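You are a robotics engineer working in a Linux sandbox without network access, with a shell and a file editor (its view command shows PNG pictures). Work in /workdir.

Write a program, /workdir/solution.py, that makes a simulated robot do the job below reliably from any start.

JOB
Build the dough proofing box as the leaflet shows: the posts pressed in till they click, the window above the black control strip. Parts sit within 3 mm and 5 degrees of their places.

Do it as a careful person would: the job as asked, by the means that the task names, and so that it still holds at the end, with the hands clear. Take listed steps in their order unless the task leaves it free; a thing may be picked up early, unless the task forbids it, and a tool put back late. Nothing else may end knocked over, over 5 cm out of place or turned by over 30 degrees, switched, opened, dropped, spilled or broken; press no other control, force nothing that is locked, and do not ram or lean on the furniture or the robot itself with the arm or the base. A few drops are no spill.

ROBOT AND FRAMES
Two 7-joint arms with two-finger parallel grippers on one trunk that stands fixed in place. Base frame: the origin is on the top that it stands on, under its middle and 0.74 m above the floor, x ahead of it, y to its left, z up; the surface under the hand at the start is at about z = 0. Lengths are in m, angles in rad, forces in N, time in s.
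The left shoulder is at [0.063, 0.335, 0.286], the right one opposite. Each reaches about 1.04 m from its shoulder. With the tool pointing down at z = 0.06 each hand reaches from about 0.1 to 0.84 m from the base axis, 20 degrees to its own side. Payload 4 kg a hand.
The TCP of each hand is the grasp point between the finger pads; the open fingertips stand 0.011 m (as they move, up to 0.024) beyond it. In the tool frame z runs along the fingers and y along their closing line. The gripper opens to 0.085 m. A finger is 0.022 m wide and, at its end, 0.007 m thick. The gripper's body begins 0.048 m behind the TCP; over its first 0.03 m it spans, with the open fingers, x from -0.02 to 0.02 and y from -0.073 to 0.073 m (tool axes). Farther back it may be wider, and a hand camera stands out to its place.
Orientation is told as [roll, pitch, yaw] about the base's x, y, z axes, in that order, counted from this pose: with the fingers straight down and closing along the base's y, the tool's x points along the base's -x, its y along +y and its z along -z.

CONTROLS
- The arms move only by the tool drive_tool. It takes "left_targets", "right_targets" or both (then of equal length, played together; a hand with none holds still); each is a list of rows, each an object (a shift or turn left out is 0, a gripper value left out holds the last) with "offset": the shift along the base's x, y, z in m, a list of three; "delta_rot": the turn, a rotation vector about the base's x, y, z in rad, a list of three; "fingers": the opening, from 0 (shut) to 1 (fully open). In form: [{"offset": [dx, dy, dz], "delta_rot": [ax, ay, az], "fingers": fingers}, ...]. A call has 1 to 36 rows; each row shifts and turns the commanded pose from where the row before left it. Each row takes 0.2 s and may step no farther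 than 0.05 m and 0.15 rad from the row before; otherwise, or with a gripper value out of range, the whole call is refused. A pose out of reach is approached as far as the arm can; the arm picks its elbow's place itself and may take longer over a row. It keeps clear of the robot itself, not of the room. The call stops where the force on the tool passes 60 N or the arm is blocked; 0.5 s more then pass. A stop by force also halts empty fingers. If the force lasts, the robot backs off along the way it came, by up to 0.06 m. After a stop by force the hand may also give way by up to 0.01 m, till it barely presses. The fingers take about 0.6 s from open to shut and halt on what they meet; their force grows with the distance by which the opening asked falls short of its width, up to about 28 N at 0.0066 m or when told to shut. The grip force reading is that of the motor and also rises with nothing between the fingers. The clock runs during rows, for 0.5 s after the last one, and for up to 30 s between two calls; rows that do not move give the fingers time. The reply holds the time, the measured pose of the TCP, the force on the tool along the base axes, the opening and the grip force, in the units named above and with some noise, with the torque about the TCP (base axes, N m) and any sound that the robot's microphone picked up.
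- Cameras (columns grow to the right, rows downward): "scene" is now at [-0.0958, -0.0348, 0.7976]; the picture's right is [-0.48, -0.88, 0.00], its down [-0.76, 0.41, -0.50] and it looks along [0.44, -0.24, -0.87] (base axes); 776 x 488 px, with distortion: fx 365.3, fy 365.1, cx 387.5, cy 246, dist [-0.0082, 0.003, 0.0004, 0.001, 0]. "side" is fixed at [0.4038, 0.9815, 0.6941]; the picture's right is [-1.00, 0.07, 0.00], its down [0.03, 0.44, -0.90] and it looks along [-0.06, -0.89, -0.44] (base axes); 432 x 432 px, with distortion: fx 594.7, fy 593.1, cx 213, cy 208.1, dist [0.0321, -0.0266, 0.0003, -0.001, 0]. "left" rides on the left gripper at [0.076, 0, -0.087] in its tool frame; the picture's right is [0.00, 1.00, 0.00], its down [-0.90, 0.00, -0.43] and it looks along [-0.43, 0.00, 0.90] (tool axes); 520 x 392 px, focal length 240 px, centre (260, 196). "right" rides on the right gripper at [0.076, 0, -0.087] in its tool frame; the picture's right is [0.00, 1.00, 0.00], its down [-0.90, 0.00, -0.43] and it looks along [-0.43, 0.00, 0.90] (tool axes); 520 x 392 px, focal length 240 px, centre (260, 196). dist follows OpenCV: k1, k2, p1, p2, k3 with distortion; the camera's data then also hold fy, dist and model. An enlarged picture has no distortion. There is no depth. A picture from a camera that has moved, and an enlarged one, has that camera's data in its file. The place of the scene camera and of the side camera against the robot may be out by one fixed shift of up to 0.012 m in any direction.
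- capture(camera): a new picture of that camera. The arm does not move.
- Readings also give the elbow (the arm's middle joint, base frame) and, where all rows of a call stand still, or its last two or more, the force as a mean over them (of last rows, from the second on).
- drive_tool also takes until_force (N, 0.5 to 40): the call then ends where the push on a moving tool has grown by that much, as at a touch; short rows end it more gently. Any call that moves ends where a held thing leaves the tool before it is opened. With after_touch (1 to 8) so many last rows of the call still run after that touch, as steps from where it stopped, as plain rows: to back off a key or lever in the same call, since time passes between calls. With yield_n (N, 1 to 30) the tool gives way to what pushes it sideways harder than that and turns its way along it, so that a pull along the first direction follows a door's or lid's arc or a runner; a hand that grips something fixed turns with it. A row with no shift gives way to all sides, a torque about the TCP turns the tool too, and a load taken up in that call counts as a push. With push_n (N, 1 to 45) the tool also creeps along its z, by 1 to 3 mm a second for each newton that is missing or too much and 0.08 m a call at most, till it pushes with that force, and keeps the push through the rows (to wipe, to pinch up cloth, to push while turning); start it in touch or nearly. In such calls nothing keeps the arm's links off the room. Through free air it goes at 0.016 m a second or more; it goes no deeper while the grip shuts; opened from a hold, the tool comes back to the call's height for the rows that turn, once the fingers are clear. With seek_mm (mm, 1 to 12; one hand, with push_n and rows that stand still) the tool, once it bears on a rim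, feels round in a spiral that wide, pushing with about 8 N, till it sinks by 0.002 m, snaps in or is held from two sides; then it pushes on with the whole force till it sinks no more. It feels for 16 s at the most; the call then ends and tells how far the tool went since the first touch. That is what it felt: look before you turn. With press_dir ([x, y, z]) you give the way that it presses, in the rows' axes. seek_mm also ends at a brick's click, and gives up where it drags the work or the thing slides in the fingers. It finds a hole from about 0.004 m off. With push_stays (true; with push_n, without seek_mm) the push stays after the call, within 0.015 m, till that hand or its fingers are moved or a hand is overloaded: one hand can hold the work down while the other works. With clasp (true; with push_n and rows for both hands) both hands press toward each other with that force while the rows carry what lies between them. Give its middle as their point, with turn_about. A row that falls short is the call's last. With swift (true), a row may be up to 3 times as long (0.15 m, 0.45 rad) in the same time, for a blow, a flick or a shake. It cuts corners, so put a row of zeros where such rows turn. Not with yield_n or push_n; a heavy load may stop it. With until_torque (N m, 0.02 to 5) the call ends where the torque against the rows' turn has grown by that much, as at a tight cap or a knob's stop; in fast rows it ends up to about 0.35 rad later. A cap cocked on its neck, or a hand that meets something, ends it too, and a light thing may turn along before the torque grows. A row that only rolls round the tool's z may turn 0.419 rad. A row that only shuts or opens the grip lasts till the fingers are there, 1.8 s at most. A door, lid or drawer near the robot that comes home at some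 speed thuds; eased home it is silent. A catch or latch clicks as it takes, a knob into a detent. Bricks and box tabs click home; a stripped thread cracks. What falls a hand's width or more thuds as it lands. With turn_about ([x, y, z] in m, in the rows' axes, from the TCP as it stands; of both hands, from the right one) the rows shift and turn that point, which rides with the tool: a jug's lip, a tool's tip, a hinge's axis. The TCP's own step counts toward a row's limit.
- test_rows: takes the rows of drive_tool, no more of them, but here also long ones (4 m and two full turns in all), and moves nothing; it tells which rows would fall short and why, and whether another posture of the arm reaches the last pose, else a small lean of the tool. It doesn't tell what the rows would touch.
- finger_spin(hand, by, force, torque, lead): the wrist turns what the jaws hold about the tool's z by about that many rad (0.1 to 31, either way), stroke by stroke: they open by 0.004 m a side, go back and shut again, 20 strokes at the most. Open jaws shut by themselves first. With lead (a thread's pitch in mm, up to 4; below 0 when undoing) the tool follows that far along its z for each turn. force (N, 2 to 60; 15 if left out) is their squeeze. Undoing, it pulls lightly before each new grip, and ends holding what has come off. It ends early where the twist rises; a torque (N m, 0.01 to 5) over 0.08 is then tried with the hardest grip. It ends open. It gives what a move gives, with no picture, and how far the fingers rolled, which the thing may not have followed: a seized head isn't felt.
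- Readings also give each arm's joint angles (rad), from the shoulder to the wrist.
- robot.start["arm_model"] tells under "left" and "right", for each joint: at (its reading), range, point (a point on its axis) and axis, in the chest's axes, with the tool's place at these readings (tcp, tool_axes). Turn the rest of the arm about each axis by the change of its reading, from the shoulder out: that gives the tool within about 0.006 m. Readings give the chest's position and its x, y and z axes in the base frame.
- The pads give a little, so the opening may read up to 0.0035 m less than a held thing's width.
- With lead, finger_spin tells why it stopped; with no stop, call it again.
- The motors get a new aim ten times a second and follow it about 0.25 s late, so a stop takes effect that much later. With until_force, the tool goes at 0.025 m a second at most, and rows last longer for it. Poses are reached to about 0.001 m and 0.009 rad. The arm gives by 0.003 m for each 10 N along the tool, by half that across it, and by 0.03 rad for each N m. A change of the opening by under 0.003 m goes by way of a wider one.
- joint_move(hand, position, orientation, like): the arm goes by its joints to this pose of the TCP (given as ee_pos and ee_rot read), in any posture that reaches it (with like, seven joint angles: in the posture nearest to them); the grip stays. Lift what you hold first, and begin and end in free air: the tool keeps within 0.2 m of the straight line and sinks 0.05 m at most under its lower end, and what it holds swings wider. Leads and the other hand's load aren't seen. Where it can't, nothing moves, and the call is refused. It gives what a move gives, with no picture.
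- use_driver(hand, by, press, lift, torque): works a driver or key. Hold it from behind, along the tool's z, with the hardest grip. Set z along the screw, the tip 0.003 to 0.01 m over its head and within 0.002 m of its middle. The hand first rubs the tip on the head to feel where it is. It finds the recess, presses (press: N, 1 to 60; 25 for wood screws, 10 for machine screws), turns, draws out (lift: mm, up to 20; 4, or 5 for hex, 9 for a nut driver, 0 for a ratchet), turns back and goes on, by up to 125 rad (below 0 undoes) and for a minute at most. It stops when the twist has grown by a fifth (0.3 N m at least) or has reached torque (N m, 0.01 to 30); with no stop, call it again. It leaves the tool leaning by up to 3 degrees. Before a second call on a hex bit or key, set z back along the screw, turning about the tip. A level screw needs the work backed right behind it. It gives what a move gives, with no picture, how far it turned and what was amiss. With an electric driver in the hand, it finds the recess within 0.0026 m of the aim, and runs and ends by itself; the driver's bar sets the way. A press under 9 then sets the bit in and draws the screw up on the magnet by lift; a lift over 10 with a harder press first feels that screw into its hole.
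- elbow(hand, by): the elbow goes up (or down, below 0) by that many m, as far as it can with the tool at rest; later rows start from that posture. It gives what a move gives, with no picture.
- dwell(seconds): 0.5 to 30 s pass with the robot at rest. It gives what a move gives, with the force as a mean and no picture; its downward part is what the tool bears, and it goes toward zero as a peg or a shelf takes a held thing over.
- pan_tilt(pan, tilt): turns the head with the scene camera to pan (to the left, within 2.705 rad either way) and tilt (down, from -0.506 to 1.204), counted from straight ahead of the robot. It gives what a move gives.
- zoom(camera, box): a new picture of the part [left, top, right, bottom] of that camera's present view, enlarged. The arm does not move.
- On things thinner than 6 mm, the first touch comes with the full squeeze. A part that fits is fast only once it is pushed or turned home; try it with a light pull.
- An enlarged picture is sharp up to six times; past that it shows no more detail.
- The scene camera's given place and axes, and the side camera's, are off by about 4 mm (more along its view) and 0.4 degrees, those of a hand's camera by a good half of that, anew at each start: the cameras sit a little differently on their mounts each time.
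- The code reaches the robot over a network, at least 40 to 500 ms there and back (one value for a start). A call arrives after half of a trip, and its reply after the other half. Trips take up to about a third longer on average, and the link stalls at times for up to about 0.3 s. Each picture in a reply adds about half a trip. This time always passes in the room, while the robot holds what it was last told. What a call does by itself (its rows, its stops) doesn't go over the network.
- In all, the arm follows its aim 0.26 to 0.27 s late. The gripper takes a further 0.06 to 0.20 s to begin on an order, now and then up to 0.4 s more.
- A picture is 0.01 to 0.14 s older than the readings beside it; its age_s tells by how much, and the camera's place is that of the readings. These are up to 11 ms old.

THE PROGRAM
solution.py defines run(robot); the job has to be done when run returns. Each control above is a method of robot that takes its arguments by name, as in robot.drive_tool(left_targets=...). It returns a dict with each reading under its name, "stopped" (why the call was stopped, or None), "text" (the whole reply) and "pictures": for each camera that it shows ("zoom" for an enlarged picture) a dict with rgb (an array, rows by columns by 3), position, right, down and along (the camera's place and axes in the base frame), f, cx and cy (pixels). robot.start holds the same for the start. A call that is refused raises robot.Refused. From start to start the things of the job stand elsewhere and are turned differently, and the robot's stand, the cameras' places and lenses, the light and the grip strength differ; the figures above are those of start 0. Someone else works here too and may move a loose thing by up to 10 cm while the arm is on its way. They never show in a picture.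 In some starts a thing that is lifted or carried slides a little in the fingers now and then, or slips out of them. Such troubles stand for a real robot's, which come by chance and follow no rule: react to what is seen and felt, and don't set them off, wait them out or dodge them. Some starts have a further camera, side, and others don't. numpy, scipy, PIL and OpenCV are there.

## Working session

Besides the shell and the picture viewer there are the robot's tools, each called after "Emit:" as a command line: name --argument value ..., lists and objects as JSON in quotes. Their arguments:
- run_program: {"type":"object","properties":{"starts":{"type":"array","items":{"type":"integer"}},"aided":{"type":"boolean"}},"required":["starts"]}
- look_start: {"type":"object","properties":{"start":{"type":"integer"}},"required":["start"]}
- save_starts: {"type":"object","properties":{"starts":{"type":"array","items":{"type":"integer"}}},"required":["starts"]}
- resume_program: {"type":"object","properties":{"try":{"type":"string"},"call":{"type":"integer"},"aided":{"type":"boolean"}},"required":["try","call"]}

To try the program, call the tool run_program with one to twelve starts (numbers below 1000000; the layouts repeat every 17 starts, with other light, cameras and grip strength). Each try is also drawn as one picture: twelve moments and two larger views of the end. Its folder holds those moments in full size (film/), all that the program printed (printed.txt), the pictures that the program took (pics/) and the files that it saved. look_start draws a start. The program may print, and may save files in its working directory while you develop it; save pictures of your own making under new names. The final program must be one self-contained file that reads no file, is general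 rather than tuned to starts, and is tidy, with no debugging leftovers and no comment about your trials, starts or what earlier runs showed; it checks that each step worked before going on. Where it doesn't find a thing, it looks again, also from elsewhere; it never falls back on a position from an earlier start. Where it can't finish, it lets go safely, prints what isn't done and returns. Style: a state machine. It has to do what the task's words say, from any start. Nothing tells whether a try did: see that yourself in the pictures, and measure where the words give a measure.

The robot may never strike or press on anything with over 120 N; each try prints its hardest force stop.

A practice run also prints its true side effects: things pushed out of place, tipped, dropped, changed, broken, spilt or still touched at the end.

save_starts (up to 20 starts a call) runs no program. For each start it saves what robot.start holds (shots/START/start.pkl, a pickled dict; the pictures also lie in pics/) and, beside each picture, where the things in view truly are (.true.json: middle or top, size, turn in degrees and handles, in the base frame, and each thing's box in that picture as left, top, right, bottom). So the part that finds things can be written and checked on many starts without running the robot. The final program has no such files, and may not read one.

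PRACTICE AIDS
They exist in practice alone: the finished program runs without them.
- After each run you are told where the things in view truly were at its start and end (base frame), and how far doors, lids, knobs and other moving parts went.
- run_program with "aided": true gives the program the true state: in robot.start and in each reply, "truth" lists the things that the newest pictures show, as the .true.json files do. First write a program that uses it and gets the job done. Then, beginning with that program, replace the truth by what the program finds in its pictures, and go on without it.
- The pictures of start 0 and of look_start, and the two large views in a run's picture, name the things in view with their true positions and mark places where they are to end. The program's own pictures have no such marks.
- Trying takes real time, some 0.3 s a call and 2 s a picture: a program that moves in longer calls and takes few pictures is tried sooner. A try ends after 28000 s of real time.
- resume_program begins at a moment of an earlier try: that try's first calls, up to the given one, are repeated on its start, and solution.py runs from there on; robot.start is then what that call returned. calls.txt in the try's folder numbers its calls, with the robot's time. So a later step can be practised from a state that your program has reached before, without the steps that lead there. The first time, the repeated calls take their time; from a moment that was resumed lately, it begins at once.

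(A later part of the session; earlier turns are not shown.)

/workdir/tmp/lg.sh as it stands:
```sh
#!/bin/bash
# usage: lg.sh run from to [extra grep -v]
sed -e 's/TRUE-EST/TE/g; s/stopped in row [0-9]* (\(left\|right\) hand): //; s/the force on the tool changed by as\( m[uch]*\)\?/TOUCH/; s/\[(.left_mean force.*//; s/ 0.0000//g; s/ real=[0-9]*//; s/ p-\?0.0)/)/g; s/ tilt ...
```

```bash
cd /workdir; sed -n 311,600p src/7_builder.py; cat src/debug.py
```

```text
            slips.append(world.slip_of(part, self.eyes.look("scene", world.part_boxes([part], 0.035))))
        slips = [slip for slip in slips if slip is not None]
        if len(slips) == 2 and np.less(np.ptp(slips, axis=0), (0.04, 0.007, 0.05)).all():
            along, up, turned = np.mean(slips, 0)   # the camera's own error to the side cancels
            part.offset = part.offset @ part.kind.centre @ frame(along, 0, up, 0, turned) @ inverse(part.kind.centre)
            part.grip = inverse(part.offset)
        return self.carry

    def align(self):
        """Looks at the base and at how the part sits in the fingers, and holds the part just over its seat."""
        part, arm, world = self.part, self.arm, self.world
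        if part.kind is not LID:
            result = world.measure("base", self.eyes.look(arm.side, world.boxes("base", 0.02)), doubt=0.001)
            if result.seen > 40 and result.support < 0.5 and not self.setbacks:
                raise Trouble("the base isn't where it was")
            if result.seen > 40 and result.support > 0.85:
                world.where["base"] = result.pose
        self.measure_hold()
        self.aim = (arm, self.hand_at_seat())
        hover = raised(self.hand_at_seat(), part.kind.entry + HOVER - self.place[2, 3])
        arm.move(raised(self.hand_at_seat(), self.height_over_seat()), pace=0.5)
        if not arm.move(hover, pace=0.1, until_force=LIGHT_TOUCH):
            arm.settle(hover)
        self.check_hold()
        return self.seat

    def seat(self):
        """Lowers the part by touch till it rests on its seat. A post that bears on its socket's rim feels its way in."""
        part, arm, target = self.part, self.arm, self.hand_at_seat()
        inside = max(part.kind.entry - 0.008 - self.place[2, 3], 0)
        stopped = arm.move(raised(target, inside), pace=0.025, until_force=part.kind.push)
        for height in [*np.arange(inside - 0.03, 0.01, -0.03), -0.005]:
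            stopped = stopped or arm.move(raised(target, height), pace=0.12 if height > 0 else 0.04,
                                          until_force=2 * part.kind.push)
        self.check_hold()
        if self.height_over_seat() > part.kind.slack and not self.link.clicked:
            self.measure_hold()
        if self.height_over_seat() > part.kind.slack and not self.link.clicked and part.kind is POST:
            self.link.call("drive_tool", **{f"{arm.side}_targets": [{}] * 2}, push_n=14, seek_mm=4, press_dir=[0, 0, -1])
            self.check_hold()
        if self.link.clicked or self.height_over_seat() < part.kind.slack:
            return self.press if part.kind is POST else self.release
        return self.retry

    def press(self):
        """Presses a post home till it clicks."""
        for force in (15, 25, 38):
            if not self.link.clicked:
                self.arm.touch((0, 0, -0.006 - 0.0003 * force), force)
        self.check_hold()
        return self.release if self.link.clicked else self.retry

    def retry(self):
        """Lifts a part that didn't go in and shifts the aim: for a panel, away from the end that bears."""
        part, arm = self.part, self.arm
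        self.misses += 1
        pose, twist = self.world.pose(part), 0
        if part.kind in PANELS:
            before = arm.load()
            arm.move(raised(arm.pose, -0.0015))
            force, torque = arm.load() - before
            twist = (torque + np.cross((arm.pose - pose)[:3, 3], force)) @ pose[:3, 1]
            if pose[2, 3] > POST_TOP:
                part.offset = inverse(arm.pose) @ raised(self.world.pose(part), POST_TOP - pose[2, 3])
        arm.move(raised(arm.pose, part.kind.entry + 0.05 - self.world.pose(part)[2, 3]), pace=0.3)
        self.check_hold()
        if self.misses == len(NUDGES):
            raise Trouble(f"the {part.name} won't go in")
        if part.kind in PANELS and (pose[2, 3] < POST_TOP - 0.015 or self.misses == 2 and not self.setbacks):
            raise Trouble(f"the {part.name} may have turned in the fingers")
        self.nudge = self.nudge + [0.0017 * np.sign(twist), 0] if abs(twist) > 0.1 else NUDGES[self.misses]
        return self.align

    def release(self):
        """Lets go of the seated part."""
        part, arm = self.part, self.arm
        arm.set_fingers(part.kind.gape)
        self.plan = self.plan._replace(arm=arm)
        part.holder, part.offset, self.home = "base", self.place, self.link.clicked
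        return self.tamp if part.kind in PANELS else self.check

    def tamp(self):
        """Presses the shut fingers on a panel's top, to push it home and to feel that it stands at its height."""
        part, arm = self.part, self.arm
        arm.move(raised(arm.pose, 0.042), pace=0.5)
        arm.set_fingers(0)
        arm.touch((0, 0, -0.036), FIRM_TOUCH)
        self.home = abs(room_left(self.world.part_boxes([part]), hand_balls(0), arm.pose)) < 0.002
        return self.check

    def check(self):
        """Draws the hand away and looks at the base, and at the part unless that was heard or felt to be home."""
        part, world = self.part, self.world
        self.draw_back(self.arm, part.kind.look_height - 0.04)
        aimed_at = world.pose(part)
        view = self.eyes.look(self.arm.side, world.boxes("base", 0.02))
        if part.kind is not LID:
            world.track("base", view)
        seated = world.pose(part)
        if part.kind.slender:
            return self.next_part if self.home and gap(aimed_at, seated)[0] < 0.006 else self.locate
        result = fit([view], part.kind.edges, lambda v, _: seated @ frame(*v), (0.003, 0.003, 0.0005, 0.03),
                     (0.005, 0.003), world.screens(part.name))
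        seen = result.support > 0.65 and result.weakest > 0.3
        return self.next_part if seen and np.less(gap(result.pose, seated), (0.0025, 0.07)).all() else self.locate

    def next_part(self):
        self.todo.pop(0)
        self.tries, self.planner.failed, self.link.clicked = 0, [], False
        return self.choose

    # ------------------------------------------------------------ states: a part that has gone astray

    def lost(self):
        """Takes the hand that has lost its part up."""
        arm = self.arm
        self.world.set_loose(self.part, self.world.pose(self.part))
        arm.move(raised(arm.pose, max(0.3 - arm.pose[2, 3], 0)), fingers=self.part.kind.gape)
        return self.locate

    def locate(self):
        """Finds the part in whatever pose it lies: around where it last was, then all over the table."""
        part, world, planner = self.part, self.world, self.planner
        last = world.pose(part)
        world.set_loose(part, last)
        near = (last @ part.kind.centre)[:3, 3] * [1, 1, 0]
        for point in [near, *self.lookout_points(near)]:
            views = self.look_around(planner.viewer(point, 0.37), point, 0.37)
            world.note_shove(views)
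            for pose in world.spot(part, views) if len(views) > 2 else ():
                middle = (pose @ part.kind.centre)[:3, 3]
                height = max(0.35 - middle[2], 0.25)
                views = self.look_around(planner.viewer(middle, height), middle, height, [block(pose, part.kind.size, 0.02)])
                if len(views) > 1 and world.confirm(part, views, pose):
                    seat = world.seat_under(part)
                    if seat is None or part.kind is POST and not self.link.clicked:
                        return self.choose
                    del world.where[part.name]
                    part.holder, part.offset = "base", seat
                    return self.next_part
        raise Stuck(f"can't find the {part.name}")

    def drag(self):
        """Presses the shut fingers on the part and slides it over the table."""
        arm, start = self.arm, self.plan.start
        self.travel(arm, raised(start, 0.03), 0)
        self.aim = (arm, start)
        if arm.touch((0, 0, -0.055), LIGHT_TOUCH):
            arm.move(frame(*self.plan.shift) @ arm.pose, pace=0.12, push_n=4, press_dir=[0, 0, -1])
            self.world.where[self.part.name] = frame(*(arm.pose - start)[:2, 3]) @ self.world.pose(self.part)
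        self.planner.failed.append(self.aim)
        arm.move(raised(arm.pose, 0.05))
        return self.locate

    def scoop(self):
        """Shuts the fingers askew on a panel's raised edge, and lifts that edge till the panel lies along them."""
        part, arm, reach = self.part, self.arm, self.plan.reach
        lying = self.world.pose(part)
        self.travel(arm, lying @ reach @ frame(z=BACK_OFF), part.kind.gape)
        if not self.close_on(arm, reach, askew=True):
            return self.locate
        self.take_over(arm, self.plan.grip, lying @ reach)
        sag = ((lying - self.world.pose(part)) @ part.kind.centre)[:3, 3]
        arm.move(frame(*2 * sag) @ arm.pose, pace=0.15)
        return self.lift

    def back_up(self):
        """Sets one hand's fingers on the table behind a flat panel, and with the other's pushes it against them."""
        arm, stop, hinge = self.arm, self.arm.other, self.plan.hinge
        self.travel(stop, raised(self.plan.backstop, 0.02), 0)
        stop.touch((0, 0, -0.026), LIGHT_TOUCH)
        if stop.pose[2, 3] > self.plan.backstop[2, 3] + 0.003:
            self.planner.failed.append(self.aim)
            return self.locate
        stop.move(raised(stop.pose, -0.001))
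        beside = hinge.lifter(0, 0, 0.008)
        self.travel(arm, raised(beside, 0.03), 0, alone=False)
        self.aim = (arm, beside)
        arm.settle(raised(beside, 0.007))
        if arm.touch((0, 0, -0.011), 2) and arm.pose[2, 3] < beside[2, 3] + 0.003:
            arm.settle(raised(arm.pose, 0.0008))
            if arm.touch(-0.04 * hinge.pose[:3, 1], 4):
                shift = frame(*(arm.pose - hinge.lifter(0, 0))[:3, 3])
                self.plan = self.plan._replace(hinge=hinge._replace(pose=shift @ hinge.pose))
                return self.tip_up
        return self.let_lie

    def tip_up(self):
        """Lifts the panel's edge in an arc, pressing it toward the fingers that stop it."""
        arm, hinge = self.arm, self.plan.hinge
        for last, step in zip(TIPPING, TIPPING[1:]):
            miss = (arm.pose - hinge.lifter(*last))[:3, 3]
            if np.linalg.norm(miss) > 0.012:
                return self.let_lie
            arc = [station(frame(*miss) @ hinge.lifter(*angles)) for angles in between(last, step, 4)]
            toward = -(hinge.pose @ frame(roll=(last[0] + step[0]) / 2))[:3, 1]
            arm.drive([arc], pace=0.2, push_n=4, press_dir=toward.tolist(), push_stays=True)
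        return self.catch

    def catch(self):
        """Opens the fingers, so that the tipped panel sinks between them, and grips it."""
        arm, target = self.arm, self.plan.hinge.catcher()
        arm.set_fingers(0.036)
        self.link.call("dwell", seconds=1)
        arm.move(target, pace=0.2)
        arm.set_fingers(0)
        if not self.holds(arm):
            return self.let_lie
        self.take_over(arm, self.plan.grip, target)
        return self.lift

    def let_lie(self):
        """Takes both hands off a panel that didn't come up."""
        self.planner.failed.append(self.aim)
        self.draw_back(self.arm, 0.02)
        self.park(self.arm)
        return self.locate

    def hand_over(self):
        """Passes the part to the other hand."""
        part, giver, plan = self.part, self.arm, self.plan
        self.spend_try()
        self.travel(giver, plan.giver_pose)
        self.measure_hold()
        self.travel(plan.arm, self.world.pose(part) @ plan.reach @ frame(z=BACK_OFF), part.kind.gape, alone=False)
        self.check_hold()
        if self.close_on(plan.arm, plan.reach):
            self.take_over(plan.arm, plan.grip, self.world.pose(part) @ plan.reach)
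            giver.set_fingers(part.kind.gape)
            giver.move(giver.pose @ frame(z=BACK_OFF), pace=0.5)
        self.check_hold()
        self.measure_hold()
        return self.carry

    def set_down(self):
        """Takes a part that is held badly to a clear place on the table."""
        self.travel(self.arm, raised(self.planner.clearing(self.arm, self.part), 0.05))
        return self.let_go

    def let_go(self):
        """Lowers the held part till it rests on something, and leaves it there."""
        part, arm = self.part, self.arm
        arm.touch((0, 0, -self.world.pose(part)[2, 3] - 0.01), FIRM_TOUCH)
        arm.set_fingers(part.kind.gape)
        self.world.set_loose(part, self.world.pose(part))
        self.draw_back(arm, 0.08)
        return self.locate

    # ------------------------------------------------------------ states: other troubles, and the end

    def search(self):
        """Looks for a part, or its stand, that isn't where it was."""
        return self.locate if self.find([self.part.holder], self.world.pose(self.part)[:3, 3]) else self.choose

    def recover(self):
        """Looks at things afresh after a step that failed, and takes the step up again."""
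        part = self.part
        self.spend_try()
        self.planner.failed.append(self.aim)
        if part.holder in self.arms:
            self.setbacks += 1
            return self.set_down if self.setbacks > (4 if part.kind.slender else 2) else self.inspect
        self.review_base()
        if part.astray or part.holder == "base":
            return self.locate
        return self.choose if self.eyes.calibrated else self.calibrate

    def give_up(self):
        """Sets down what a hand still holds."""
        if self.part.holder in self.arms:
            with contextlib.suppress(Trouble):
                self.set_down()
            self.let_go()
        return self.finish

    def finish(self):
        """Takes both hands away."""
        if "table" in self.world.where:
            self.make_way(self.arms["left"])
            self.park(self.arms["left"])


def run(robot):
    builder = Builder(robot)
    builder.run(builder.survey)


# ================= development hooks (not part of the final program)
import pickle, time, copy, traceback, builtins
np.set_printoptions(precision=4, suppress=True, linewidth=200)
D = type("D", (), dict(n=0, fits=[], state="", b=None, truth=[], t0=time.time(), cpu=0))
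NAMES = {"base": "proofer base", "pan": "water pan", "rack": "slatted rack", "lid": "proofer lid", "post stand": "post stand", "panel stand": "panel stand",
         "post": "corner post", "back panel": "long back panel", "side panel": "short side panel", "window": "clear window panel"}
_log = []
def print(*a):
    with open("log.txt", "a") as f: builtins.print(*a, file=f)
    if str(a[0]).startswith(("Trouble", "Not done", "The proof")): builtins.print(*a)
_run = run
def run(robot):
    try:
        if "RESUME" in globals(): resume(robot)
        elif "main" in globals(): main(robot)
        else: _run(robot)
    except Exception:
        print(traceback.format_exc()); builtins.print(traceback.format_exc()[-300:])
import io, base64, zlib
class Pk(pickle.Pickler):
    def persistent_id(self, o):
        if o is D.b.link.robot: return "robot"
        if isinstance(o, (Kind, type)):
            for k, v in globals().items():
                if v is o and k not in ("Rotation",): return k
        if isinstance(o, np.ndarray) and o.ndim == 3 and o.size > 50000: return "zeros %d %d" % o.shape[:2]
def dump(b, state):
    f = io.BytesIO(); Pk(f).dump((b.__dict__, state, D.n, b.link.robot.start.get("arm_model") or D.model, D.truth)); open("s%03d_%s.pk" % (D.n, state), "wb").write(zlib.compress(f.getvalue()))
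def undump(data, robot):
    u = pickle.Unpickler(io.BytesIO(zlib.decompress(data)))
    u.persistent_load = lambda k: robot if k == "robot" else np.zeros((*map(int, k.split()[1:]), 3), np.uint8) if k.startswith("zeros") else globals()[k]
    d, state, D.n, D.model, D.truth = u.load()
    rb = type("R", (), dict(start={**d["link"].readings, "arm_model": D.model, "pictures": {}}))
    b = D.b = Builder(rb); b.__dict__.update(d); return b, state
def resume(robot):
    def off(data):
        r = undump(base64.b64decode(data), robot)[0].link.readings
        return sum(np.linalg.norm(np.subtract(r[k], robot.start[k])) for k in ("left_joint angles", "right_joint angles")) + abs(r["clock"] - robot.start["clock"]) / 1000
    b, state = undump(base64.b64decode(min(RESUME, key=off)), robot); D.first = D.n
    if "main" in globals(): main(robot, b)
    else: b.run(getattr(b, state))
def fmt(p):
    s = station(p); return "(%.4f %.4f %.4f y%.1f p%.1f" % (*s[:3], np.degrees(s[3]), np.degrees(s[4])) + (" r%.0f)" % np.degrees(s[5]) if abs(s[5]) > 0.03 else ")")
def versus(name, pose, h):
    L = [t for t in D.truth if t["name"] == NAMES[name.rstrip(" 1234")]]
    if not L: return ""
    c = apply(pose, (0, 0, h / 2)); t = min(L, key=lambda t: np.linalg.norm(c - t["centre"]))
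    e = (np.array(t["centre"]) - c) @ pose[:3, :3] * 1e3
    return " TRUE-EST(%.1f %.1f %.1f y%.1f tilt%d)" % (*e, wrap(t["yaw"] - np.degrees(station(pose)[3]), 90), t["tilt"])
def hook(cls, name):
    def deco(f):
        old = getattr(cls, name)
        def new(self, *a, **k): return f(old, self, *a, **k)
        new.__name__ = name; setattr(cls, name, new)
    return deco
@hook(Link, "call")
def _(old, self, control, **a):
    r = old(self, control, **a); D.n += 1
    if "truth" in r and r.get("pictures"): D.truth = r["truth"]
    if control == "drive_tool":
        h = "left" if "left_targets" in a else "right"
        extra = [(k, v) for k, v in r.items() if k not in self.robot.start and "allow" not in k and "so far" not in k and not k.startswith("stopped")]
        if r["stopped"] or extra or "until_force" in a or "push_n" in a or "fingers" in a[h + "_targets"][0] and len(a[h + "_targets"]) == 1:
            print("      #%d" % D.n, h[0], fmt(D.b.arms[h].pose), "F", r[h + "_wrist_force"], "T", r[h + "_torque"], "op", r[h + "_opening"], str(r["stopped"] or "")[:70], extra or "")
    return r
@hook(Eyes, "view")
def _(old, self, camera, shot, close=False):
    v = old(self, camera, shot, close); b = D.b
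    part = b.todo[0].name if b.todo else "end"
    d = dict(shot={**shot, "rgb": cv2.imencode(".png", np.asarray(shot["rgb"]))[1]}, camera=camera, close=close, mount=self.mounts[camera].copy(), truth=D.truth,
             readings={k: x for k, x in self.link.readings.items() if k not in ("pictures", "text", "truth")}, model=self.link.robot.start.get("arm_model") or D.model,
             where=copy.deepcopy(b.world.where), leaflets=list(b.world.leaflets), parts=[(p.holder, p.offset.copy()) for p in b.world.parts], part=part, state=D.state,
             plan=None)
    pickle.dump(d, open("v%03d_%s_%s_%s.pkl" % (D.n, part.replace(" ", ""), D.state, camera), "wb"))
    return v
_fit, _search = fit, search
def fit(*a, **k):
    D.fit = _fit(*a, **k); D.fits.append(D.fit); return D.fit
def search(*a, **k):
    D.search = _search(*a, **k); return D.search
def height(w, thing):
    return {"base": BASE_SIZE, **STANDS}[thing][2] if thing in ("base", *STANDS) else w.on(thing)[0].kind.size[2]
@hook(World, "find")
def _(old, self, thing, view, reach=None):
    r = old(self, thing, view, reach)
    print("    #%d find" % D.n, thing, reach, "%.2f" % D.search[1], (fmt(self.where[thing]) + versus(thing, self.where[thing], height(self, thing))) if r else "NO"); return r
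@hook(World, "measure")
def _(old, self, thing, view, **k):
    r = old(self, thing, view, **k)
    print("    #%d measure" % D.n, thing, "%.2f/%d w%.2f" % (D.fit.support, D.fit.count, D.fit.weakest), np.round(D.fit.values * 1e3, 1), versus(thing, D.fit.pose, height(self, thing))); return r
@hook(World, "find_room")
def _(old, self, view):
    r = old(self, view); print("    room", r, fmt(self.where["table"]), [fmt(p) for p in self.leaflets]); return r
@hook(Builder, "measure_hold")
def _(old, self, *a):
    D.fits = []; r = old(self, *a); p = self.part
    if not D.fits: self.eyes.look(self.arm.side, self.world.part_boxes([p], 0.015))
    nominal = self.arm.pose @ inverse(p.grip); h = self.world.pose(p)
    print("    #%d hold" % D.n, "%.2f" % max([f.support for f in D.fits] + [0]), "" if len(D.fits) < 12 else "WIDE", "" if r else "UNSEEN", "nominal", versus(p.name, nominal, p.kind.size[2]), "fit", versus(p.name, h, p.kind.size[2]), "p%.1f" % np.degrees(station(inverse(nominal) @ h)[4]))
    if D.state == "align" and EXTRA: self.eyes.look("scene", self.world.part_boxes([p], 0.03))
    return r
@hook(Builder, "calibrate_on")
def _(old, self, arm, thing):
    r = old(self, arm, thing); print("    mount", arm.side, thing, r, "%.2f/%d" % (D.fit.support, D.fit.count), np.round(self.eyes.mounts[arm.side] * 1e3, 2), versus(thing, self.world.where[thing], height(self.world, thing))); return r
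@hook(World, "spot")
def _(old, self, part, views):
    r = old(self, part, views); print("    #%d spot" % D.n, *[fmt(p @ part.kind.centre) + versus(part.name, p, part.kind.size[2]) for p in r]); return r
@hook(World, "confirm")
def _(old, self, part, views, pose):
    r = old(self, part, views, pose); p = D.fit.pose
    print("    #%d confirm" % D.n, r, "%.2f/%d" % (D.fit.support, D.fit.count), fmt(p @ part.kind.centre), "tilt %.0f" % np.degrees(tilt(p)), versus(part.name, p, part.kind.size[2]),
          ["%.2f" % groove_contrast(views, q) for q in (p, p @ POST.upended)] if part.kind is POST else ""); return r
EXTRA = False
_names = list(Builder.__dict__)
for _name in [n for n in _names[_names.index("survey"):] if not n.startswith("_") and n != "next_part"]:
    @hook(Builder, _name)
    def _(old, self, name=_name):
        D.state, D.b = name, self
        print("#%d t=%.0f real=%.0f %s %s" % (D.n, self.link.readings["clock"], time.time() - D.t0, name.upper(), self.todo[0].name if self.todo else ""))
        if D.n - getattr(D, "first", 0) > globals().get("LIMIT", 1300): raise SystemError("call limit")
        if name in ("choose", "lost", "recover", "experiment", "locate", "carry", "hand_over"): dump(self, name)
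        for f in globals().get("BEFORE", []): f(self, name)
        r = old(self)
        if name in ("choose", "carry") and self.todo and self.plan.arm and (name == "choose" or r.__name__ == "hand_over"):
            print("    plan", type(self.plan).__name__, self.plan.arm.side, "cost %.2f" % self.plan.cost, *[k + fmt(v) for k, v in self.plan._asdict().items() if np.shape(v) == (4, 4)] if type(self.plan) is not Raising else ("backstop", fmt(self.plan.backstop), "hinge", fmt(self.plan.hinge.pose), self.plan.hinge[1:]), getattr(self.plan, "shift", ""))
        if name == "carry" and r.__name__ == "align": print("    seat", fmt(self.place), "hand", fmt(self.arm.pose))
        if name in ("seat", "press") and self.part.holder in self.arms: print("    over seat %.1f" % (1e3 * self.height_over_seat()), self.link.clicked)
        if name == "retry": print("    nudge", self.nudge * 1e3, "aim error", inverse(self.world.where["base"] @ self.place)[:2] @ self.world.pose(self.part)[:, 3] * 1e3)
        if name == "tamp": print("    tamp", self.home, "%.1f" % (1e3 * room_left(self.world.part_boxes([self.part]), hand_balls(0), self.arm.pose)))
        if name == "check":
            p = self.part; print("    placed", p.name, versus(p.name, self.world.pose(p), p.kind.size[2]), "fit %.2f/%d" % (D.fit.support, D.fit.count), np.round(D.fit.values * 1e3, 1))
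        return r
@hook(World, "slip_of")
def _(old, self, part, view):
    D.fits = []; r = old(self, part, view); f = max(D.fits, key=lambda f: f.count)
    print("    #%d slip" % D.n, None if r is None else np.round(r * [1e3, 1e3, 57.3], 1), "%.2f/%d w%.2f" % (f.support, f.count, f.weakest), versus(part.name, self.pose(part), part.kind.size[2])); return r
```

```bash
cd /workdir; cat src/4_arm.py
```

```text
# ---------------------------------------------------------------- the robot's shape

TOOL_TO_HAND = np.diag([1.0, -1.0, -1.0])
FULL_OPENING = 0.085
CAMERA = np.array([0.0757, 0, 0.087])
MAST = [Box(frame(0.02, 0, 0.05), np.array([0.07, 0.045, 0.06])),
        Box(frame(-0.06, 0, 0.45, 0, -0.15), np.array([0.05, 0.035, 0.4]))]


def hand_boxes(pose, opening):
    """The gripper's fingers, links and palm, and its camera last."""
    boxes = []
    for side in both(1):
        pad = side * (opening / 2 + 0.005)
        boxes.append(Box(pose @ frame(0, pad, 0.002), np.array([0.012, 0.006, 0.026])))
        boxes.append(Box(pose @ frame(0, pad + side * 0.008, 0.03), np.array([0.021, 0.012, 0.022])))
        boxes.append(Box(pose @ frame(0, side * (opening / 4 + 0.036), 0.055), np.array([0.021, 0.022, 0.028])))
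    boxes.append(Box(pose @ frame(0, 0, 0.1), np.array([0.033, 0.045, 0.042])))
    boxes.append(Box(pose @ frame(0.07, 0, 0.12), np.array([0.04, 0.045, 0.05])))
    return boxes


class Chain:
    """An arm's kinematics, for many sets of joint angles at once."""

    def __init__(self, model, chest):
        self.rest = np.array(model["at"])
        self.range = np.array(model["range"])
        self.axes = unit(np.array(model["axis"]) @ chest[:3, :3].T)
        self.points = apply(chest, model["point"])
        self.hand = np.eye(4)
        self.hand[:3, :3] = Rotation.from_matrix(np.array(model["tool_axes"]).T).as_matrix() @ TOOL_TO_HAND
        self.hand[:3, 3] = model["tcp"]
        self.hand = chest @ self.hand
        self.cross = np.cross(np.eye(3), self.axes[:, None])

    def forward(self, angles):
        """The hand's poses, and a point and the axis of each joint."""
        pose = np.tile(np.eye(4), (len(angles), 1, 1))
        points, axes = [], []
        for change, point, axis, cross in zip((angles - self.rest).T[:, :, None, None], self.points, self.axes, self.cross):
            points.append(pose[:, :3, :3] @ point + pose[:, :3, 3])
            axes.append(pose[:, :3, :3] @ axis)
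            joint = np.tile(np.eye(4), (len(angles), 1, 1))
            joint[:, :3, :3] += np.sin(change) * cross + (1 - np.cos(change)) * (cross @ cross)
            joint[:, :3, 3] = point - joint[:, :3, :3] @ point
            pose = pose @ joint
        return pose @ self.hand, np.stack(points, 1), np.stack(axes, 1)

    def follow(self, angles, paths, swivel=True):
        """Follows paths of stations with the least joint motion, as the arm's own control does.

        Gives the joint angles and the joints' points along each path, and its worst miss.
        """
        targets = posed(paths)
        angles = np.broadcast_to(angles, (len(paths), 7))
        hand, points, axes = self.forward(angles)
        trail, worst = [], np.zeros(len(paths))

        def error(target):
            turn = np.cross(hand[:, :3, :3], target[:, :3, :3], axis=1).sum(2) / 2
            return np.concatenate([target[:, :3, 3] - hand[:, :3, 3], turn], 1)

        for target in np.moveaxis(targets, 1, 0):
            for _ in range(2):
                jacobian = np.concatenate([np.cross(axes, hand[:, None, :3, 3] - points), axes], 2)
                jacobian[:, 2] *= swivel
                normal = jacobian.transpose(0, 2, 1) @ jacobian + 1e-4 * np.eye(6)
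                change = (jacobian @ np.linalg.solve(normal, error(target)[..., None]))[..., 0]
                angles = np.clip(angles + np.clip(change, -0.5, 0.5), *self.range.T)
                hand, points, axes = self.forward(angles)
            worst = np.maximum(worst, np.linalg.norm(error(target) * [1, 1, 1, 0.2, 0.2, 0.2], axis=1))
            trail.append((angles, points))
        return *(np.stack(values, 1) for values in zip(*trail)), worst

    def upright(self, stations):
        """The joint angles that reach each station with the elbow straight up and the wrist least twisted."""
        azimuth = np.arctan2(*(stations[:, :2] - self.points[0, :2]).T[::-1])
        angles = np.tile([0, 0.3, 0, 1.7, 0, np.pi - 2, 0], (len(stations), 1))
        angles[:, 0] = azimuth * np.sign(self.axes[0, 2])
        start, end = station(self.forward(angles)[0]), stations.copy()
        end[:, 3] = start[:, 3] + wrap(end[:, 3] - start[:, 3])
        return self.follow(angles, between(start, end, 12), swivel=False)[0][:, -1]

    def strain(self, angles):
        """A cost that grows as joints near their limits, or the wrist straightens, along each path."""
        low = (angles - np.maximum(self.range[:, 0], [-9, -9, -9, -9, -9, 0.15, -9])) / [0.5, 0.3, 0.5, 0.55, 0.5, 0.3, 0.5]
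        high = (self.range[:, 1] - angles) / [0.5, 0.3, 0.5, 0.17, 0.5, 0.3, 0.5]
        room = np.minimum(low, high).min(1)
        return np.where(room.min(1) < 0.15, np.inf, 5 * (np.maximum(1 - room, 0) ** 2).sum(1))

    def boxes(self, angles):
        """The column, upper arm, forearm and wrist."""
        hand, points, _ = (value[0] for value in self.forward(np.array([angles])))
        ends = [points[0] * [1, 1, 0], points[1], points[3], points[5], apply(hand, [0, 0, 0.17])]
        return [rod(start, end, 0.05) for start, end in zip(ends, ends[1:])]


# Balls (x, y, z, radius) that enclose a hand, in its frame: behind the fingers, and roughly as a whole.
PALM_BALLS = np.array([(0, 0, 0.072, 0.024), (0, 0, 0.1, 0.045), (0.085, 0, 0.1, 0.03), (0, 0, 0.165, 0.047),
                       (0.05, -0.022, 0.155, 0.028), (0.05, 0.022, 0.155, 0.028), (0, 0, 0.24, 0.048)])
HAND_BALLS = np.concatenate([grid(0, both(0.035), -0.003, 0.018), grid(0, both(0.047), 0.05, 0.028), PALM_BALLS[1:]])


def finger_length(opening):
    """How far the fingertips stand beyond the TCP."""
    return 0.024 - 0.013 * (opening / FULL_OPENING) ** 2


def hand_balls(opening):
    """Balls that closely enclose a hand whose fingers stand this far apart."""
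    pad, tip = opening / 2, -finger_length(opening)
    return np.concatenate([grid(spread(0.0075, 3), both(pad + 0.0037), (tip + 0.0037, tip + 0.011), 0.0037),
                           grid(both(0.005), both(pad + 0.007), (tip + 0.02, tip + 0.032), 0.007),
                           grid(both(0.008), both(pad + 0.013), tip + 0.05, 0.013),
                           grid(0, both(pad / 2 + 0.031), 0.06, 0.022), PALM_BALLS])


ROW_STEP, ROW_TURN, MOST_ROWS = 0.044, 0.14, 36
LIFTS = (0, 0.025, 0.05, 0.09, 0.13, 0.17, 0.22)


class Trouble(Exception):
    """A step can't be carried out."""


class Dropped(Trouble):
    """The part has left the fingers."""


class Stuck(Trouble):
    """The job can't go on."""


def rows_needed(start, end):
    """How many full rows lie between two stations."""
    change = end - start
    turn = np.abs(change[..., 3]) + np.linalg.norm(change[..., 4:], axis=-1)
    return np.maximum(np.linalg.norm(change[..., :3], axis=-1) / ROW_STEP, turn / ROW_TURN)


def between(start, end, count):
    """Evenly spaced stations after each start, up to its end."""
    return start[..., None, :] + (end - start)[..., None, :] * np.linspace(0, 1, count + 1)[1:, None]


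def eased(leg, pace):
    """Stations along a leg, one a row, that speed up from its start and slow down to its end."""
    marks = np.concatenate([[0], np.cumsum(rows_needed(leg[:-1], leg[1:]))]) / pace
    count = int(np.ceil(marks[-1] + 2)) if marks[-1] > 0.6 else 1
    speed = np.minimum(np.minimum(np.arange(1, count + 1), np.arange(count, 0, -1)) / 3, 1)
    return np.column_stack([np.interp(np.cumsum(speed) / speed.sum() * marks[-1], marks, column) for column in leg.T])


class Link:
    """The robot's controls, its latest readings, and whether it has heard a part click home."""

    def __init__(self, robot):
        self.robot, self.readings, self.clicked = robot, robot.start, False

    def call(self, control, **arguments):
        try:
            reply = getattr(self.robot, control)(**arguments)
        except self.robot.Refused as refusal:
            raise Trouble(f"{control} was refused: {refusal}") from refusal
        if "left_ee_pos" in reply:
            self.readings = reply
        self.clicked |= "snap" in str(reply.get("heard"))
        return reply


class Arm:
    """One arm: its readings, the cost of its postures and its moves. A station is (x, y, z, yaw, pitch, roll)."""

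    def __init__(self, link, side):
        self.link, self.side, self.other = link, side, None
        self.outward = 1 if side == "left" else -1
        chest = np.eye(4)
        chest[:3] = np.column_stack([*link.readings["chest axes"], link.readings["chest position"]])
        self.chain = Chain(link.readings["arm_model"][side], chest)
        self.shoulder = self.chain.points[0, :2]

    def reading(self, name):
        return self.link.readings[f"{self.side}_{name}"]

    @property
    def pose(self):
        turn = Rotation.from_euler("xyz", self.reading("ee_rot")).as_rotvec()
        return rigid(self.reading("ee_pos"), turn) @ frame(yaw=np.pi)

    @property
    def angles(self):
        return np.array(self.reading("joint angles"))

    def links(self):
        return self.chain.boxes(self.angles)

    def gripper(self):
        return hand_boxes(self.pose, self.reading("opening"))

    def body(self):
        """The arm and its hand, with the margin that the robot keeps between its arms."""
        return [padded(box, 0.017) for box in self.links() + self.gripper()[-4:]]

    def body_at(self, pose):
        """The arm and its shut hand, as they would stand at this pose."""
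        return self.chain.boxes(self.chain.upright(station(pose)[None])[0]) + hand_boxes(pose, 0)[-4:]

    def clearance(self, paths, joints, boxes, balls=HAND_BALLS):
        """How close the forearm, and the balls that ride on the hand, come to the boxes along each path."""
        elbow, wrist = joints[:, :, 3:4], joints[:, :, 5:6]
        forearm = elbow + (wrist - elbow) * np.linspace(0, 1, 4)[:, None]
        centres = np.concatenate([apply(posed(paths), balls[:, :3]), forearm], 2).reshape(len(paths), -1, 3)
        radii = np.tile(np.concatenate([balls[:, 3], [0.06, 0.05, 0.05, 0.055]]), paths.shape[1])
        return np.min([(distance(box, centres) - radii).min(1) for box in boxes], 0)

    def rate(self, stations, boxes, rise=0.0, things=()):
        """The cost of coming down on each station from that far above; infinite where the arm can't.

        Hand and forearm keep clear of the boxes, the forearm of the things too.
        """
        high = stations + [0, 0, rise, 0, 0, 0]
        paths = np.concatenate([high[:, None], between(high, stations, 4)], 1)
        angles, joints, miss = self.chain.follow(self.chain.upright(high), paths)
        room = np.minimum(self.clearance(paths, joints, boxes),
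                          self.clearance(paths[:, -1:], joints[:, -1:], [TABLE_TOP, *things], HAND_BALLS[:0]))
        cost = self.chain.strain(angles) + 6 * np.maximum(1 - room / 0.04, 0) ** 2 + 0.1 * angles[:, -1, 6] ** 2
        return np.where((miss > 0.003) | (room < 0), np.inf, cost)

    def relax(self, boxes):
        """Brings an elbow that has drifted to the side back up, if the joints' way there is clear."""
        goal = self.chain.upright(station(self.pose)[None])
        hands, joints, _ = self.chain.forward(between(self.angles, goal[0], 8))
        drifted = np.abs(self.angles - goal[0])[[2, 4]].max() > 0.45 and np.isfinite(self.chain.strain(goal[None])[0])
        if drifted and self.clearance(station(hands)[None], joints[None], boxes)[0] > 0.02:
            with contextlib.suppress(Trouble):
                self.link.call("joint_move", hand=self.side, position=self.reading("ee_pos"),
                               orientation=self.reading("ee_rot"), like=goal[0].tolist())

    def route(self, goal, fixed, loose, load, lowest):
        """Three legs to the goal: up, round the shoulder and down, clear of the fixed and over the loose boxes."""
        ends = np.array([station(self.pose), goal])
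        radial = ends[:, :2] - self.shoulder
        polar = np.column_stack([np.linalg.norm(radial, axis=1), np.arctan2(radial[:, 1], radial[:, 0]), ends[:, 2:]])
        turn = wrap(goal[3] - ends[0, 3])
        hump = np.sin(np.linspace(0, np.pi, 21))
        best = (np.inf, None)
        for bulges in ((0,), (-0.24, -0.16, -0.08, 0.08, 0.16)):
            options = grid((turn, turn - np.copysign(2 * np.pi, turn)), lowest + np.array(LIFTS), bulges)
            tops = np.tile(polar, (len(options), 1, 1))
            tops[:, :, 2] = np.maximum(tops[:, :, 2], options[:, 1:2])
            tops[:, 1, 3] = ends[0, 3] + options[:, 0]
            sweep = np.concatenate([tops[:, :1], between(tops[:, 0], tops[:, 1], 20)], 1)
            radius, azimuth = sweep[..., 0] + options[:, 2:] * hump, sweep[..., 1]
            sweep[..., :2] = self.shoulder + radius[..., None] * np.stack([np.cos(azimuth), np.sin(azimuth)], -1)
            last = sweep[:, -1].copy()
            last[:, 2] = goal[2]
            paths = np.concatenate([between(ends[0], sweep[:, 0], 4), sweep[:, 1:], between(sweep[:, -1], last, 4)], 1)
            angles, joints, miss = self.chain.follow(self.angles, paths)
            level, balls = slice(3, 24), np.vstack([HAND_BALLS, load])
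            room = np.minimum(self.clearance(paths, joints, fixed),
                              self.clearance(paths[:, level], joints[:, level], fixed + loose, balls))
            penalty = 40 * np.maximum(1 - room / 0.03, 0) ** 2 + 2 * np.minimum(self.chain.strain(angles), 20)
            penalty += 8 * np.maximum(np.abs(angles[:, -1, 2]) - 0.8, 0)
            cost = np.where((miss > 0.01) | (room < -0.01), np.inf,
                            penalty + 2 * angles[:, -1, 6] ** 2 + rows_needed(paths[:, :-1], paths[:, 1:]).sum(1))
            index = np.argmin(cost)
            if cost[index] < best[0]:
                best = (cost[index], [sweep[index, :1], sweep[index, 1:], last[index, None]])
                if penalty[index] < 2:
                    break
        if best[1] is None:
            raise Trouble(f"the {self.side} arm has no clear way")
        return best[1]

    def drive(self, legs, pace=1.0, fingers=None, **options):
        """Moves along legs of stations, counted from the measured pose. Gives why it stopped, or None."""
        poses, last = [self.pose], station(self.pose)
        for leg in legs:
            leg = np.vstack([last, leg])
            leg[:, 3] = np.unwrap(leg[:, 3])
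            if rows_needed(leg[:-1], leg[1:]).sum() > 0.02 or len(legs) == 1:
                poses += list(posed(eased(leg, pace)))
                last = leg[-1]
        rows = [{"offset": (new[:3, 3] - old[:3, 3]).tolist(),
                 "delta_rot": Rotation.from_matrix(new[:3, :3] @ old[:3, :3].T).as_rotvec().tolist()}
                for old, new in zip(poses, poses[1:] + poses[-1:])]
        if fingers is not None:
            rows[0]["fingers"] = min(fingers / FULL_OPENING, 1.0)
        for first in range(0, len(rows), MOST_ROWS):
            reply = self.link.call("drive_tool", **{f"{self.side}_targets": rows[first:first + MOST_ROWS]}, **options)
            if reply["stopped"]:
                return reply["stopped"]
        return None

    def move(self, pose, **options):
        return self.drive([station(pose)], **options)

    def settle(self, pose):
        """Takes out what the play in the joints has left between the hand and this pose."""
        for _ in range(3):
            shift, turn = gap(self.pose, pose)
            if (shift < 0.0004 and turn < 0.003) or self.move(pose):
                break

    def touch(self, shift, force):
        """Moves slowly by this shift at most, till the hand meets something. Tells whether it did."""
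        return bool(self.move(frame(*shift) @ self.pose, pace=0.05, until_force=force))

    def load(self):
        """The mean force and the torque on the hand at rest."""
        self.link.call("dwell", seconds=0.5)
        return np.array([self.reading("mean force"), self.reading("torque")])

    def set_fingers(self, opening):
        self.link.call("drive_tool", **{f"{self.side}_targets": [{"fingers": min(opening / FULL_OPENING, 1.0)}]})
```

```bash
cd /workdir; cat tmp/st.py tmp/plot.py tmp/v.py; cat tmp/ed.py; ls runs | tail -12; bash tmp/lg.sh 041_start89 0 2000 | tail -40 | cut -c1-230
```

```text
"""load a dumped state offline"""
import sys,glob,os
os.chdir('/tmp')
exec(''.join(open(f).read() for f in sorted(glob.glob('/workdir/src/[1-9]_*.py'))+['/workdir/src/debug.py']))
print=builtins.print
def state(f):
    f=sorted(glob.glob('/workdir/runs/'+f.replace(':','*/s')+'*.pk'))[0]
    b,s=undump(open(f,'rb').read(),None); return b
def topview(b,pts=None,title='',extra=()):
    w=b.world; K=420; img=np.full((400,420,3),255,np.uint8); y0=w.where['base'][1,3]+0.55
    def P(p): p=np.atleast_2d(p); return np.round(np.column_stack([(y0-p[:,1])*K,(0.85-p[:,0])*K])).astype(int)
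    def bx(B,c):
        q=P(apply(B.pose,grid(both(1),both(1),both(1))*B.half)); cv2.polylines(img,[cv2.convexHull(np.clip(q,-3000,3000))],True,c,1)
    for B in w.room()+[w.unknown()]+[a.links()[0] for a in b.arms.values()]: bx(B,(150,150,150))
    for B in w.solids(b.part): bx(B,(0,0,0))
    for B in solid(b.part.kind,w.pose(b.part)): bx(B,(0,0,255))
    for B in extra: bx(B,(255,0,0))
    if pts is not None:
        for q in P(pts): cv2.circle(img,tuple(q),1,(0,160,0),-1)
    cv2.putText(img,title,(3,14),0,0.45,(0,0,255),1); return img
def tiles(ims,cols=3):
    ims=ims+[ims[0]*0]*(-len(ims)%cols); cv2.imwrite('/workdir/tmp/a.png',np.vstack([np.hstack(ims[i:i+cols]) for i in range(0,len(ims),cols)]))
"""v.py scale cols run:call ... : views with the models drawn"""
exec(open('/workdir/tmp/lib.py').read())
ims=[]
for f in sys.argv[3:]:
    s=load(f); canvas(s,float(sys.argv[1]),False); p=s.part
    if p and (p.holder in s.w.where or p.holder in s.b.arms): edges(s,p.kind.edges,s.w.pose(p),0)
    ims.append(s.img)
tile(ims,int(sys.argv[2]))
def ed(f,*pairs):
    p='/workdir/src/'+f; s=open(p).read()
    for a,b in zip(pairs[::2],pairs[1::2]):
        assert s.count(a)==1,(f,s.count(a),a)
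        s=s.replace(a,b)
    open(p,'w').write(s)
def fn(f,name,new,cls=None):
    """replace a whole def (or add after, if new starts with +)"""
    import re
    p='/workdir/src/'+f; L=open(p).read().split('\n'); k=0
    if cls: k=[i for i,l in enumerate(L) if l.startswith('class '+cls)][0]
    i=[i for i,l in enumerate(L) if i>=k and re.match(r'\s*def '+name+r'\(',l)][0]
    ind=len(L[i])-len(L[i].lstrip()); j=i+1
    while j<len(L) and (not L[j].strip() or len(L[j])-len(L[j].lstrip())>ind): j+=1
    while not L[j-1].strip(): j-=1
    if new.startswith('+'): L[j:j]=['']*(1 if ind else 2)+new[1:].strip('\n').split('\n')
    elif not new: del L[i:j+(1 if ind else 2)]
    else: L[i:j]=new.strip('\n').split('\n')
    open(p,'w').write('\n'.join(L))
039_start1002
039_start1003
039_start1004
040_start78
041_start86
041_start87
041_start89
041_start91
041_start95
041_start97
041_start98
041_start99
 #328 measure base 0.00/0 w1.00 [0. 0. 0. 0.] TE(0.6 -0.7 0.5 y0.4)
 #328 find base 0.025 0.30 NO
 #328 find base 0.15 0.30 NO
 #328 spot
 #344 measure base 0.00/0 w1.00 [0. 0. 0. 0.] TE(0.6 -0.7 0.5 y0.4)
 #344 find base 0.025 0.30 NO
 #344 find base 0.15 0.30 NO
 #344 measure base 0.00/0 w1.00 [0. 0. 0. 0.] TE(0.6 -0.7 0.5 y0.4)
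 #344 find base 0.025 0.30 NO
 #344 find base 0.15 0.35 NO
 #344 measure base 0.00/0 w1.00 [0. 0. 0. 0.] TE(0.6 -0.7 0.5 y0.4)
 #344 find base 0.025 0.30 NO
 #344 find base 0.15 0.33 NO
 #344 measure base 0.00/0 w1.00 [0. 0. 0. 0.] TE(0.6 -0.7 0.5 y0.4)
 #344 find base 0.025 0.30 NO
 #344 find base 0.15 0.34 NO
 #344 measure base 0.00/0 w1.00 [0. 0. 0. 0.] TE(0.6 -0.7 0.5 y0.4)
 #344 find base 0.025 0.30 NO
 #344 find base 0.15 0.37 (0.4049 -0.2108 y-126.1) TE(189.7 -18.8 0.5 y13.1)
 #344 measure base 0.56/9 w0.33 [ 0.1 3.4 0. 17.2] TE(189.2 -25.4 0.5 y12.1)
 #344 spot
 #361 measure base 1.00/69 w1.00 [-0.2 0.1 0.3 -0.5] TE(0.8 -0.8 0.2 y0.4)
 #361 find base 0.025 0.50 (0.2839 -0.3538 y-112.0) TE(1.5 -5.8 0.5 y-1.0)
 #361 measure base 1.00/69 w1.00 [ 0.8 -4.9 0.3 -25.5] TE(0.8 -0.8 0.2 y0.4)
 #361 find base 0.15 0.49 (0.2849 -0.3548 y-113.2) TE(1.1 -7.0 0.5 y0.2)
 #361 measure base 0.42/28 w0.03 [ 0.4 -0. 0.2 -5.5] TE(0.7 -7.0 0.3 y0.5)
 #361 measure base 0.91/128 w0.74 [-0.6 0. 0.1 1.2] TE(1.2 -0.8 0.4 y0.4)
 #361 find base 0.025 0.60 (0.2799 -0.3538 y-113.4) TE(0.1 -2.1 0.5 y0.4)
 #361 measure base 0.91/128 w0.74 [-1.1 -1.3 0.1 1.2] TE(1.2 -0.8 0.4 y0.4)
 #361 spot (0.2383 -0.3417 0.0483 y146.2 p15.4 r89) TE(-116.4 13.6 -88.4 y10.8)
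 #378 confirm False 1.00/1 (0.2382 -0.3417 0.0483 y146.0 p15.4 r89) tilt 90 TE(-116.7 13.6 -88.1 y11.0) ['0.42', '0.28']
 #393 measure base 0.97/103 w0.93 [-0.4 0.3 0.5 -0.1] TE(1.0 -1.0 -0.0 y0.4)
 #393 find base 0.025 0.63 (0.2799 -0.3538 y-113.4) TE(0.1 -2.1 0.5 y0.4)
 #393 measure base 0.98/103 w0.96 [-1. -1. 0.5 -0.1] TE(1.0 -1.0 -0.0 y0.4)
 #393 spot (0.2756 -0.3581 0.0545 y-27.1 p5.8 r92) TE(68.6 35.4 87.9 y4.1) (0.2268 -0.0750 0.0216 y-75.6 p-93.0 r-7) TE(69.7 126.4 86.6 y-5.4) (0.2826 -0.3396 0.0714 y-10
 #409 confirm True 0.94/268 (0.2749 -0.3591 0.0548 y160.5 p-5.3 r91) tilt 91 TE(-68.5 29.9 -89.1 y-3.5) ['0.48', '0.19']
Trouble: no arm can take the post 3 to its seat
#409 t=798 GIVE_UP post 3
#409 t=798 FINISH post 3
Not done: post 3, post 4, back panel, side panel 1, side panel 2, window, lid
```

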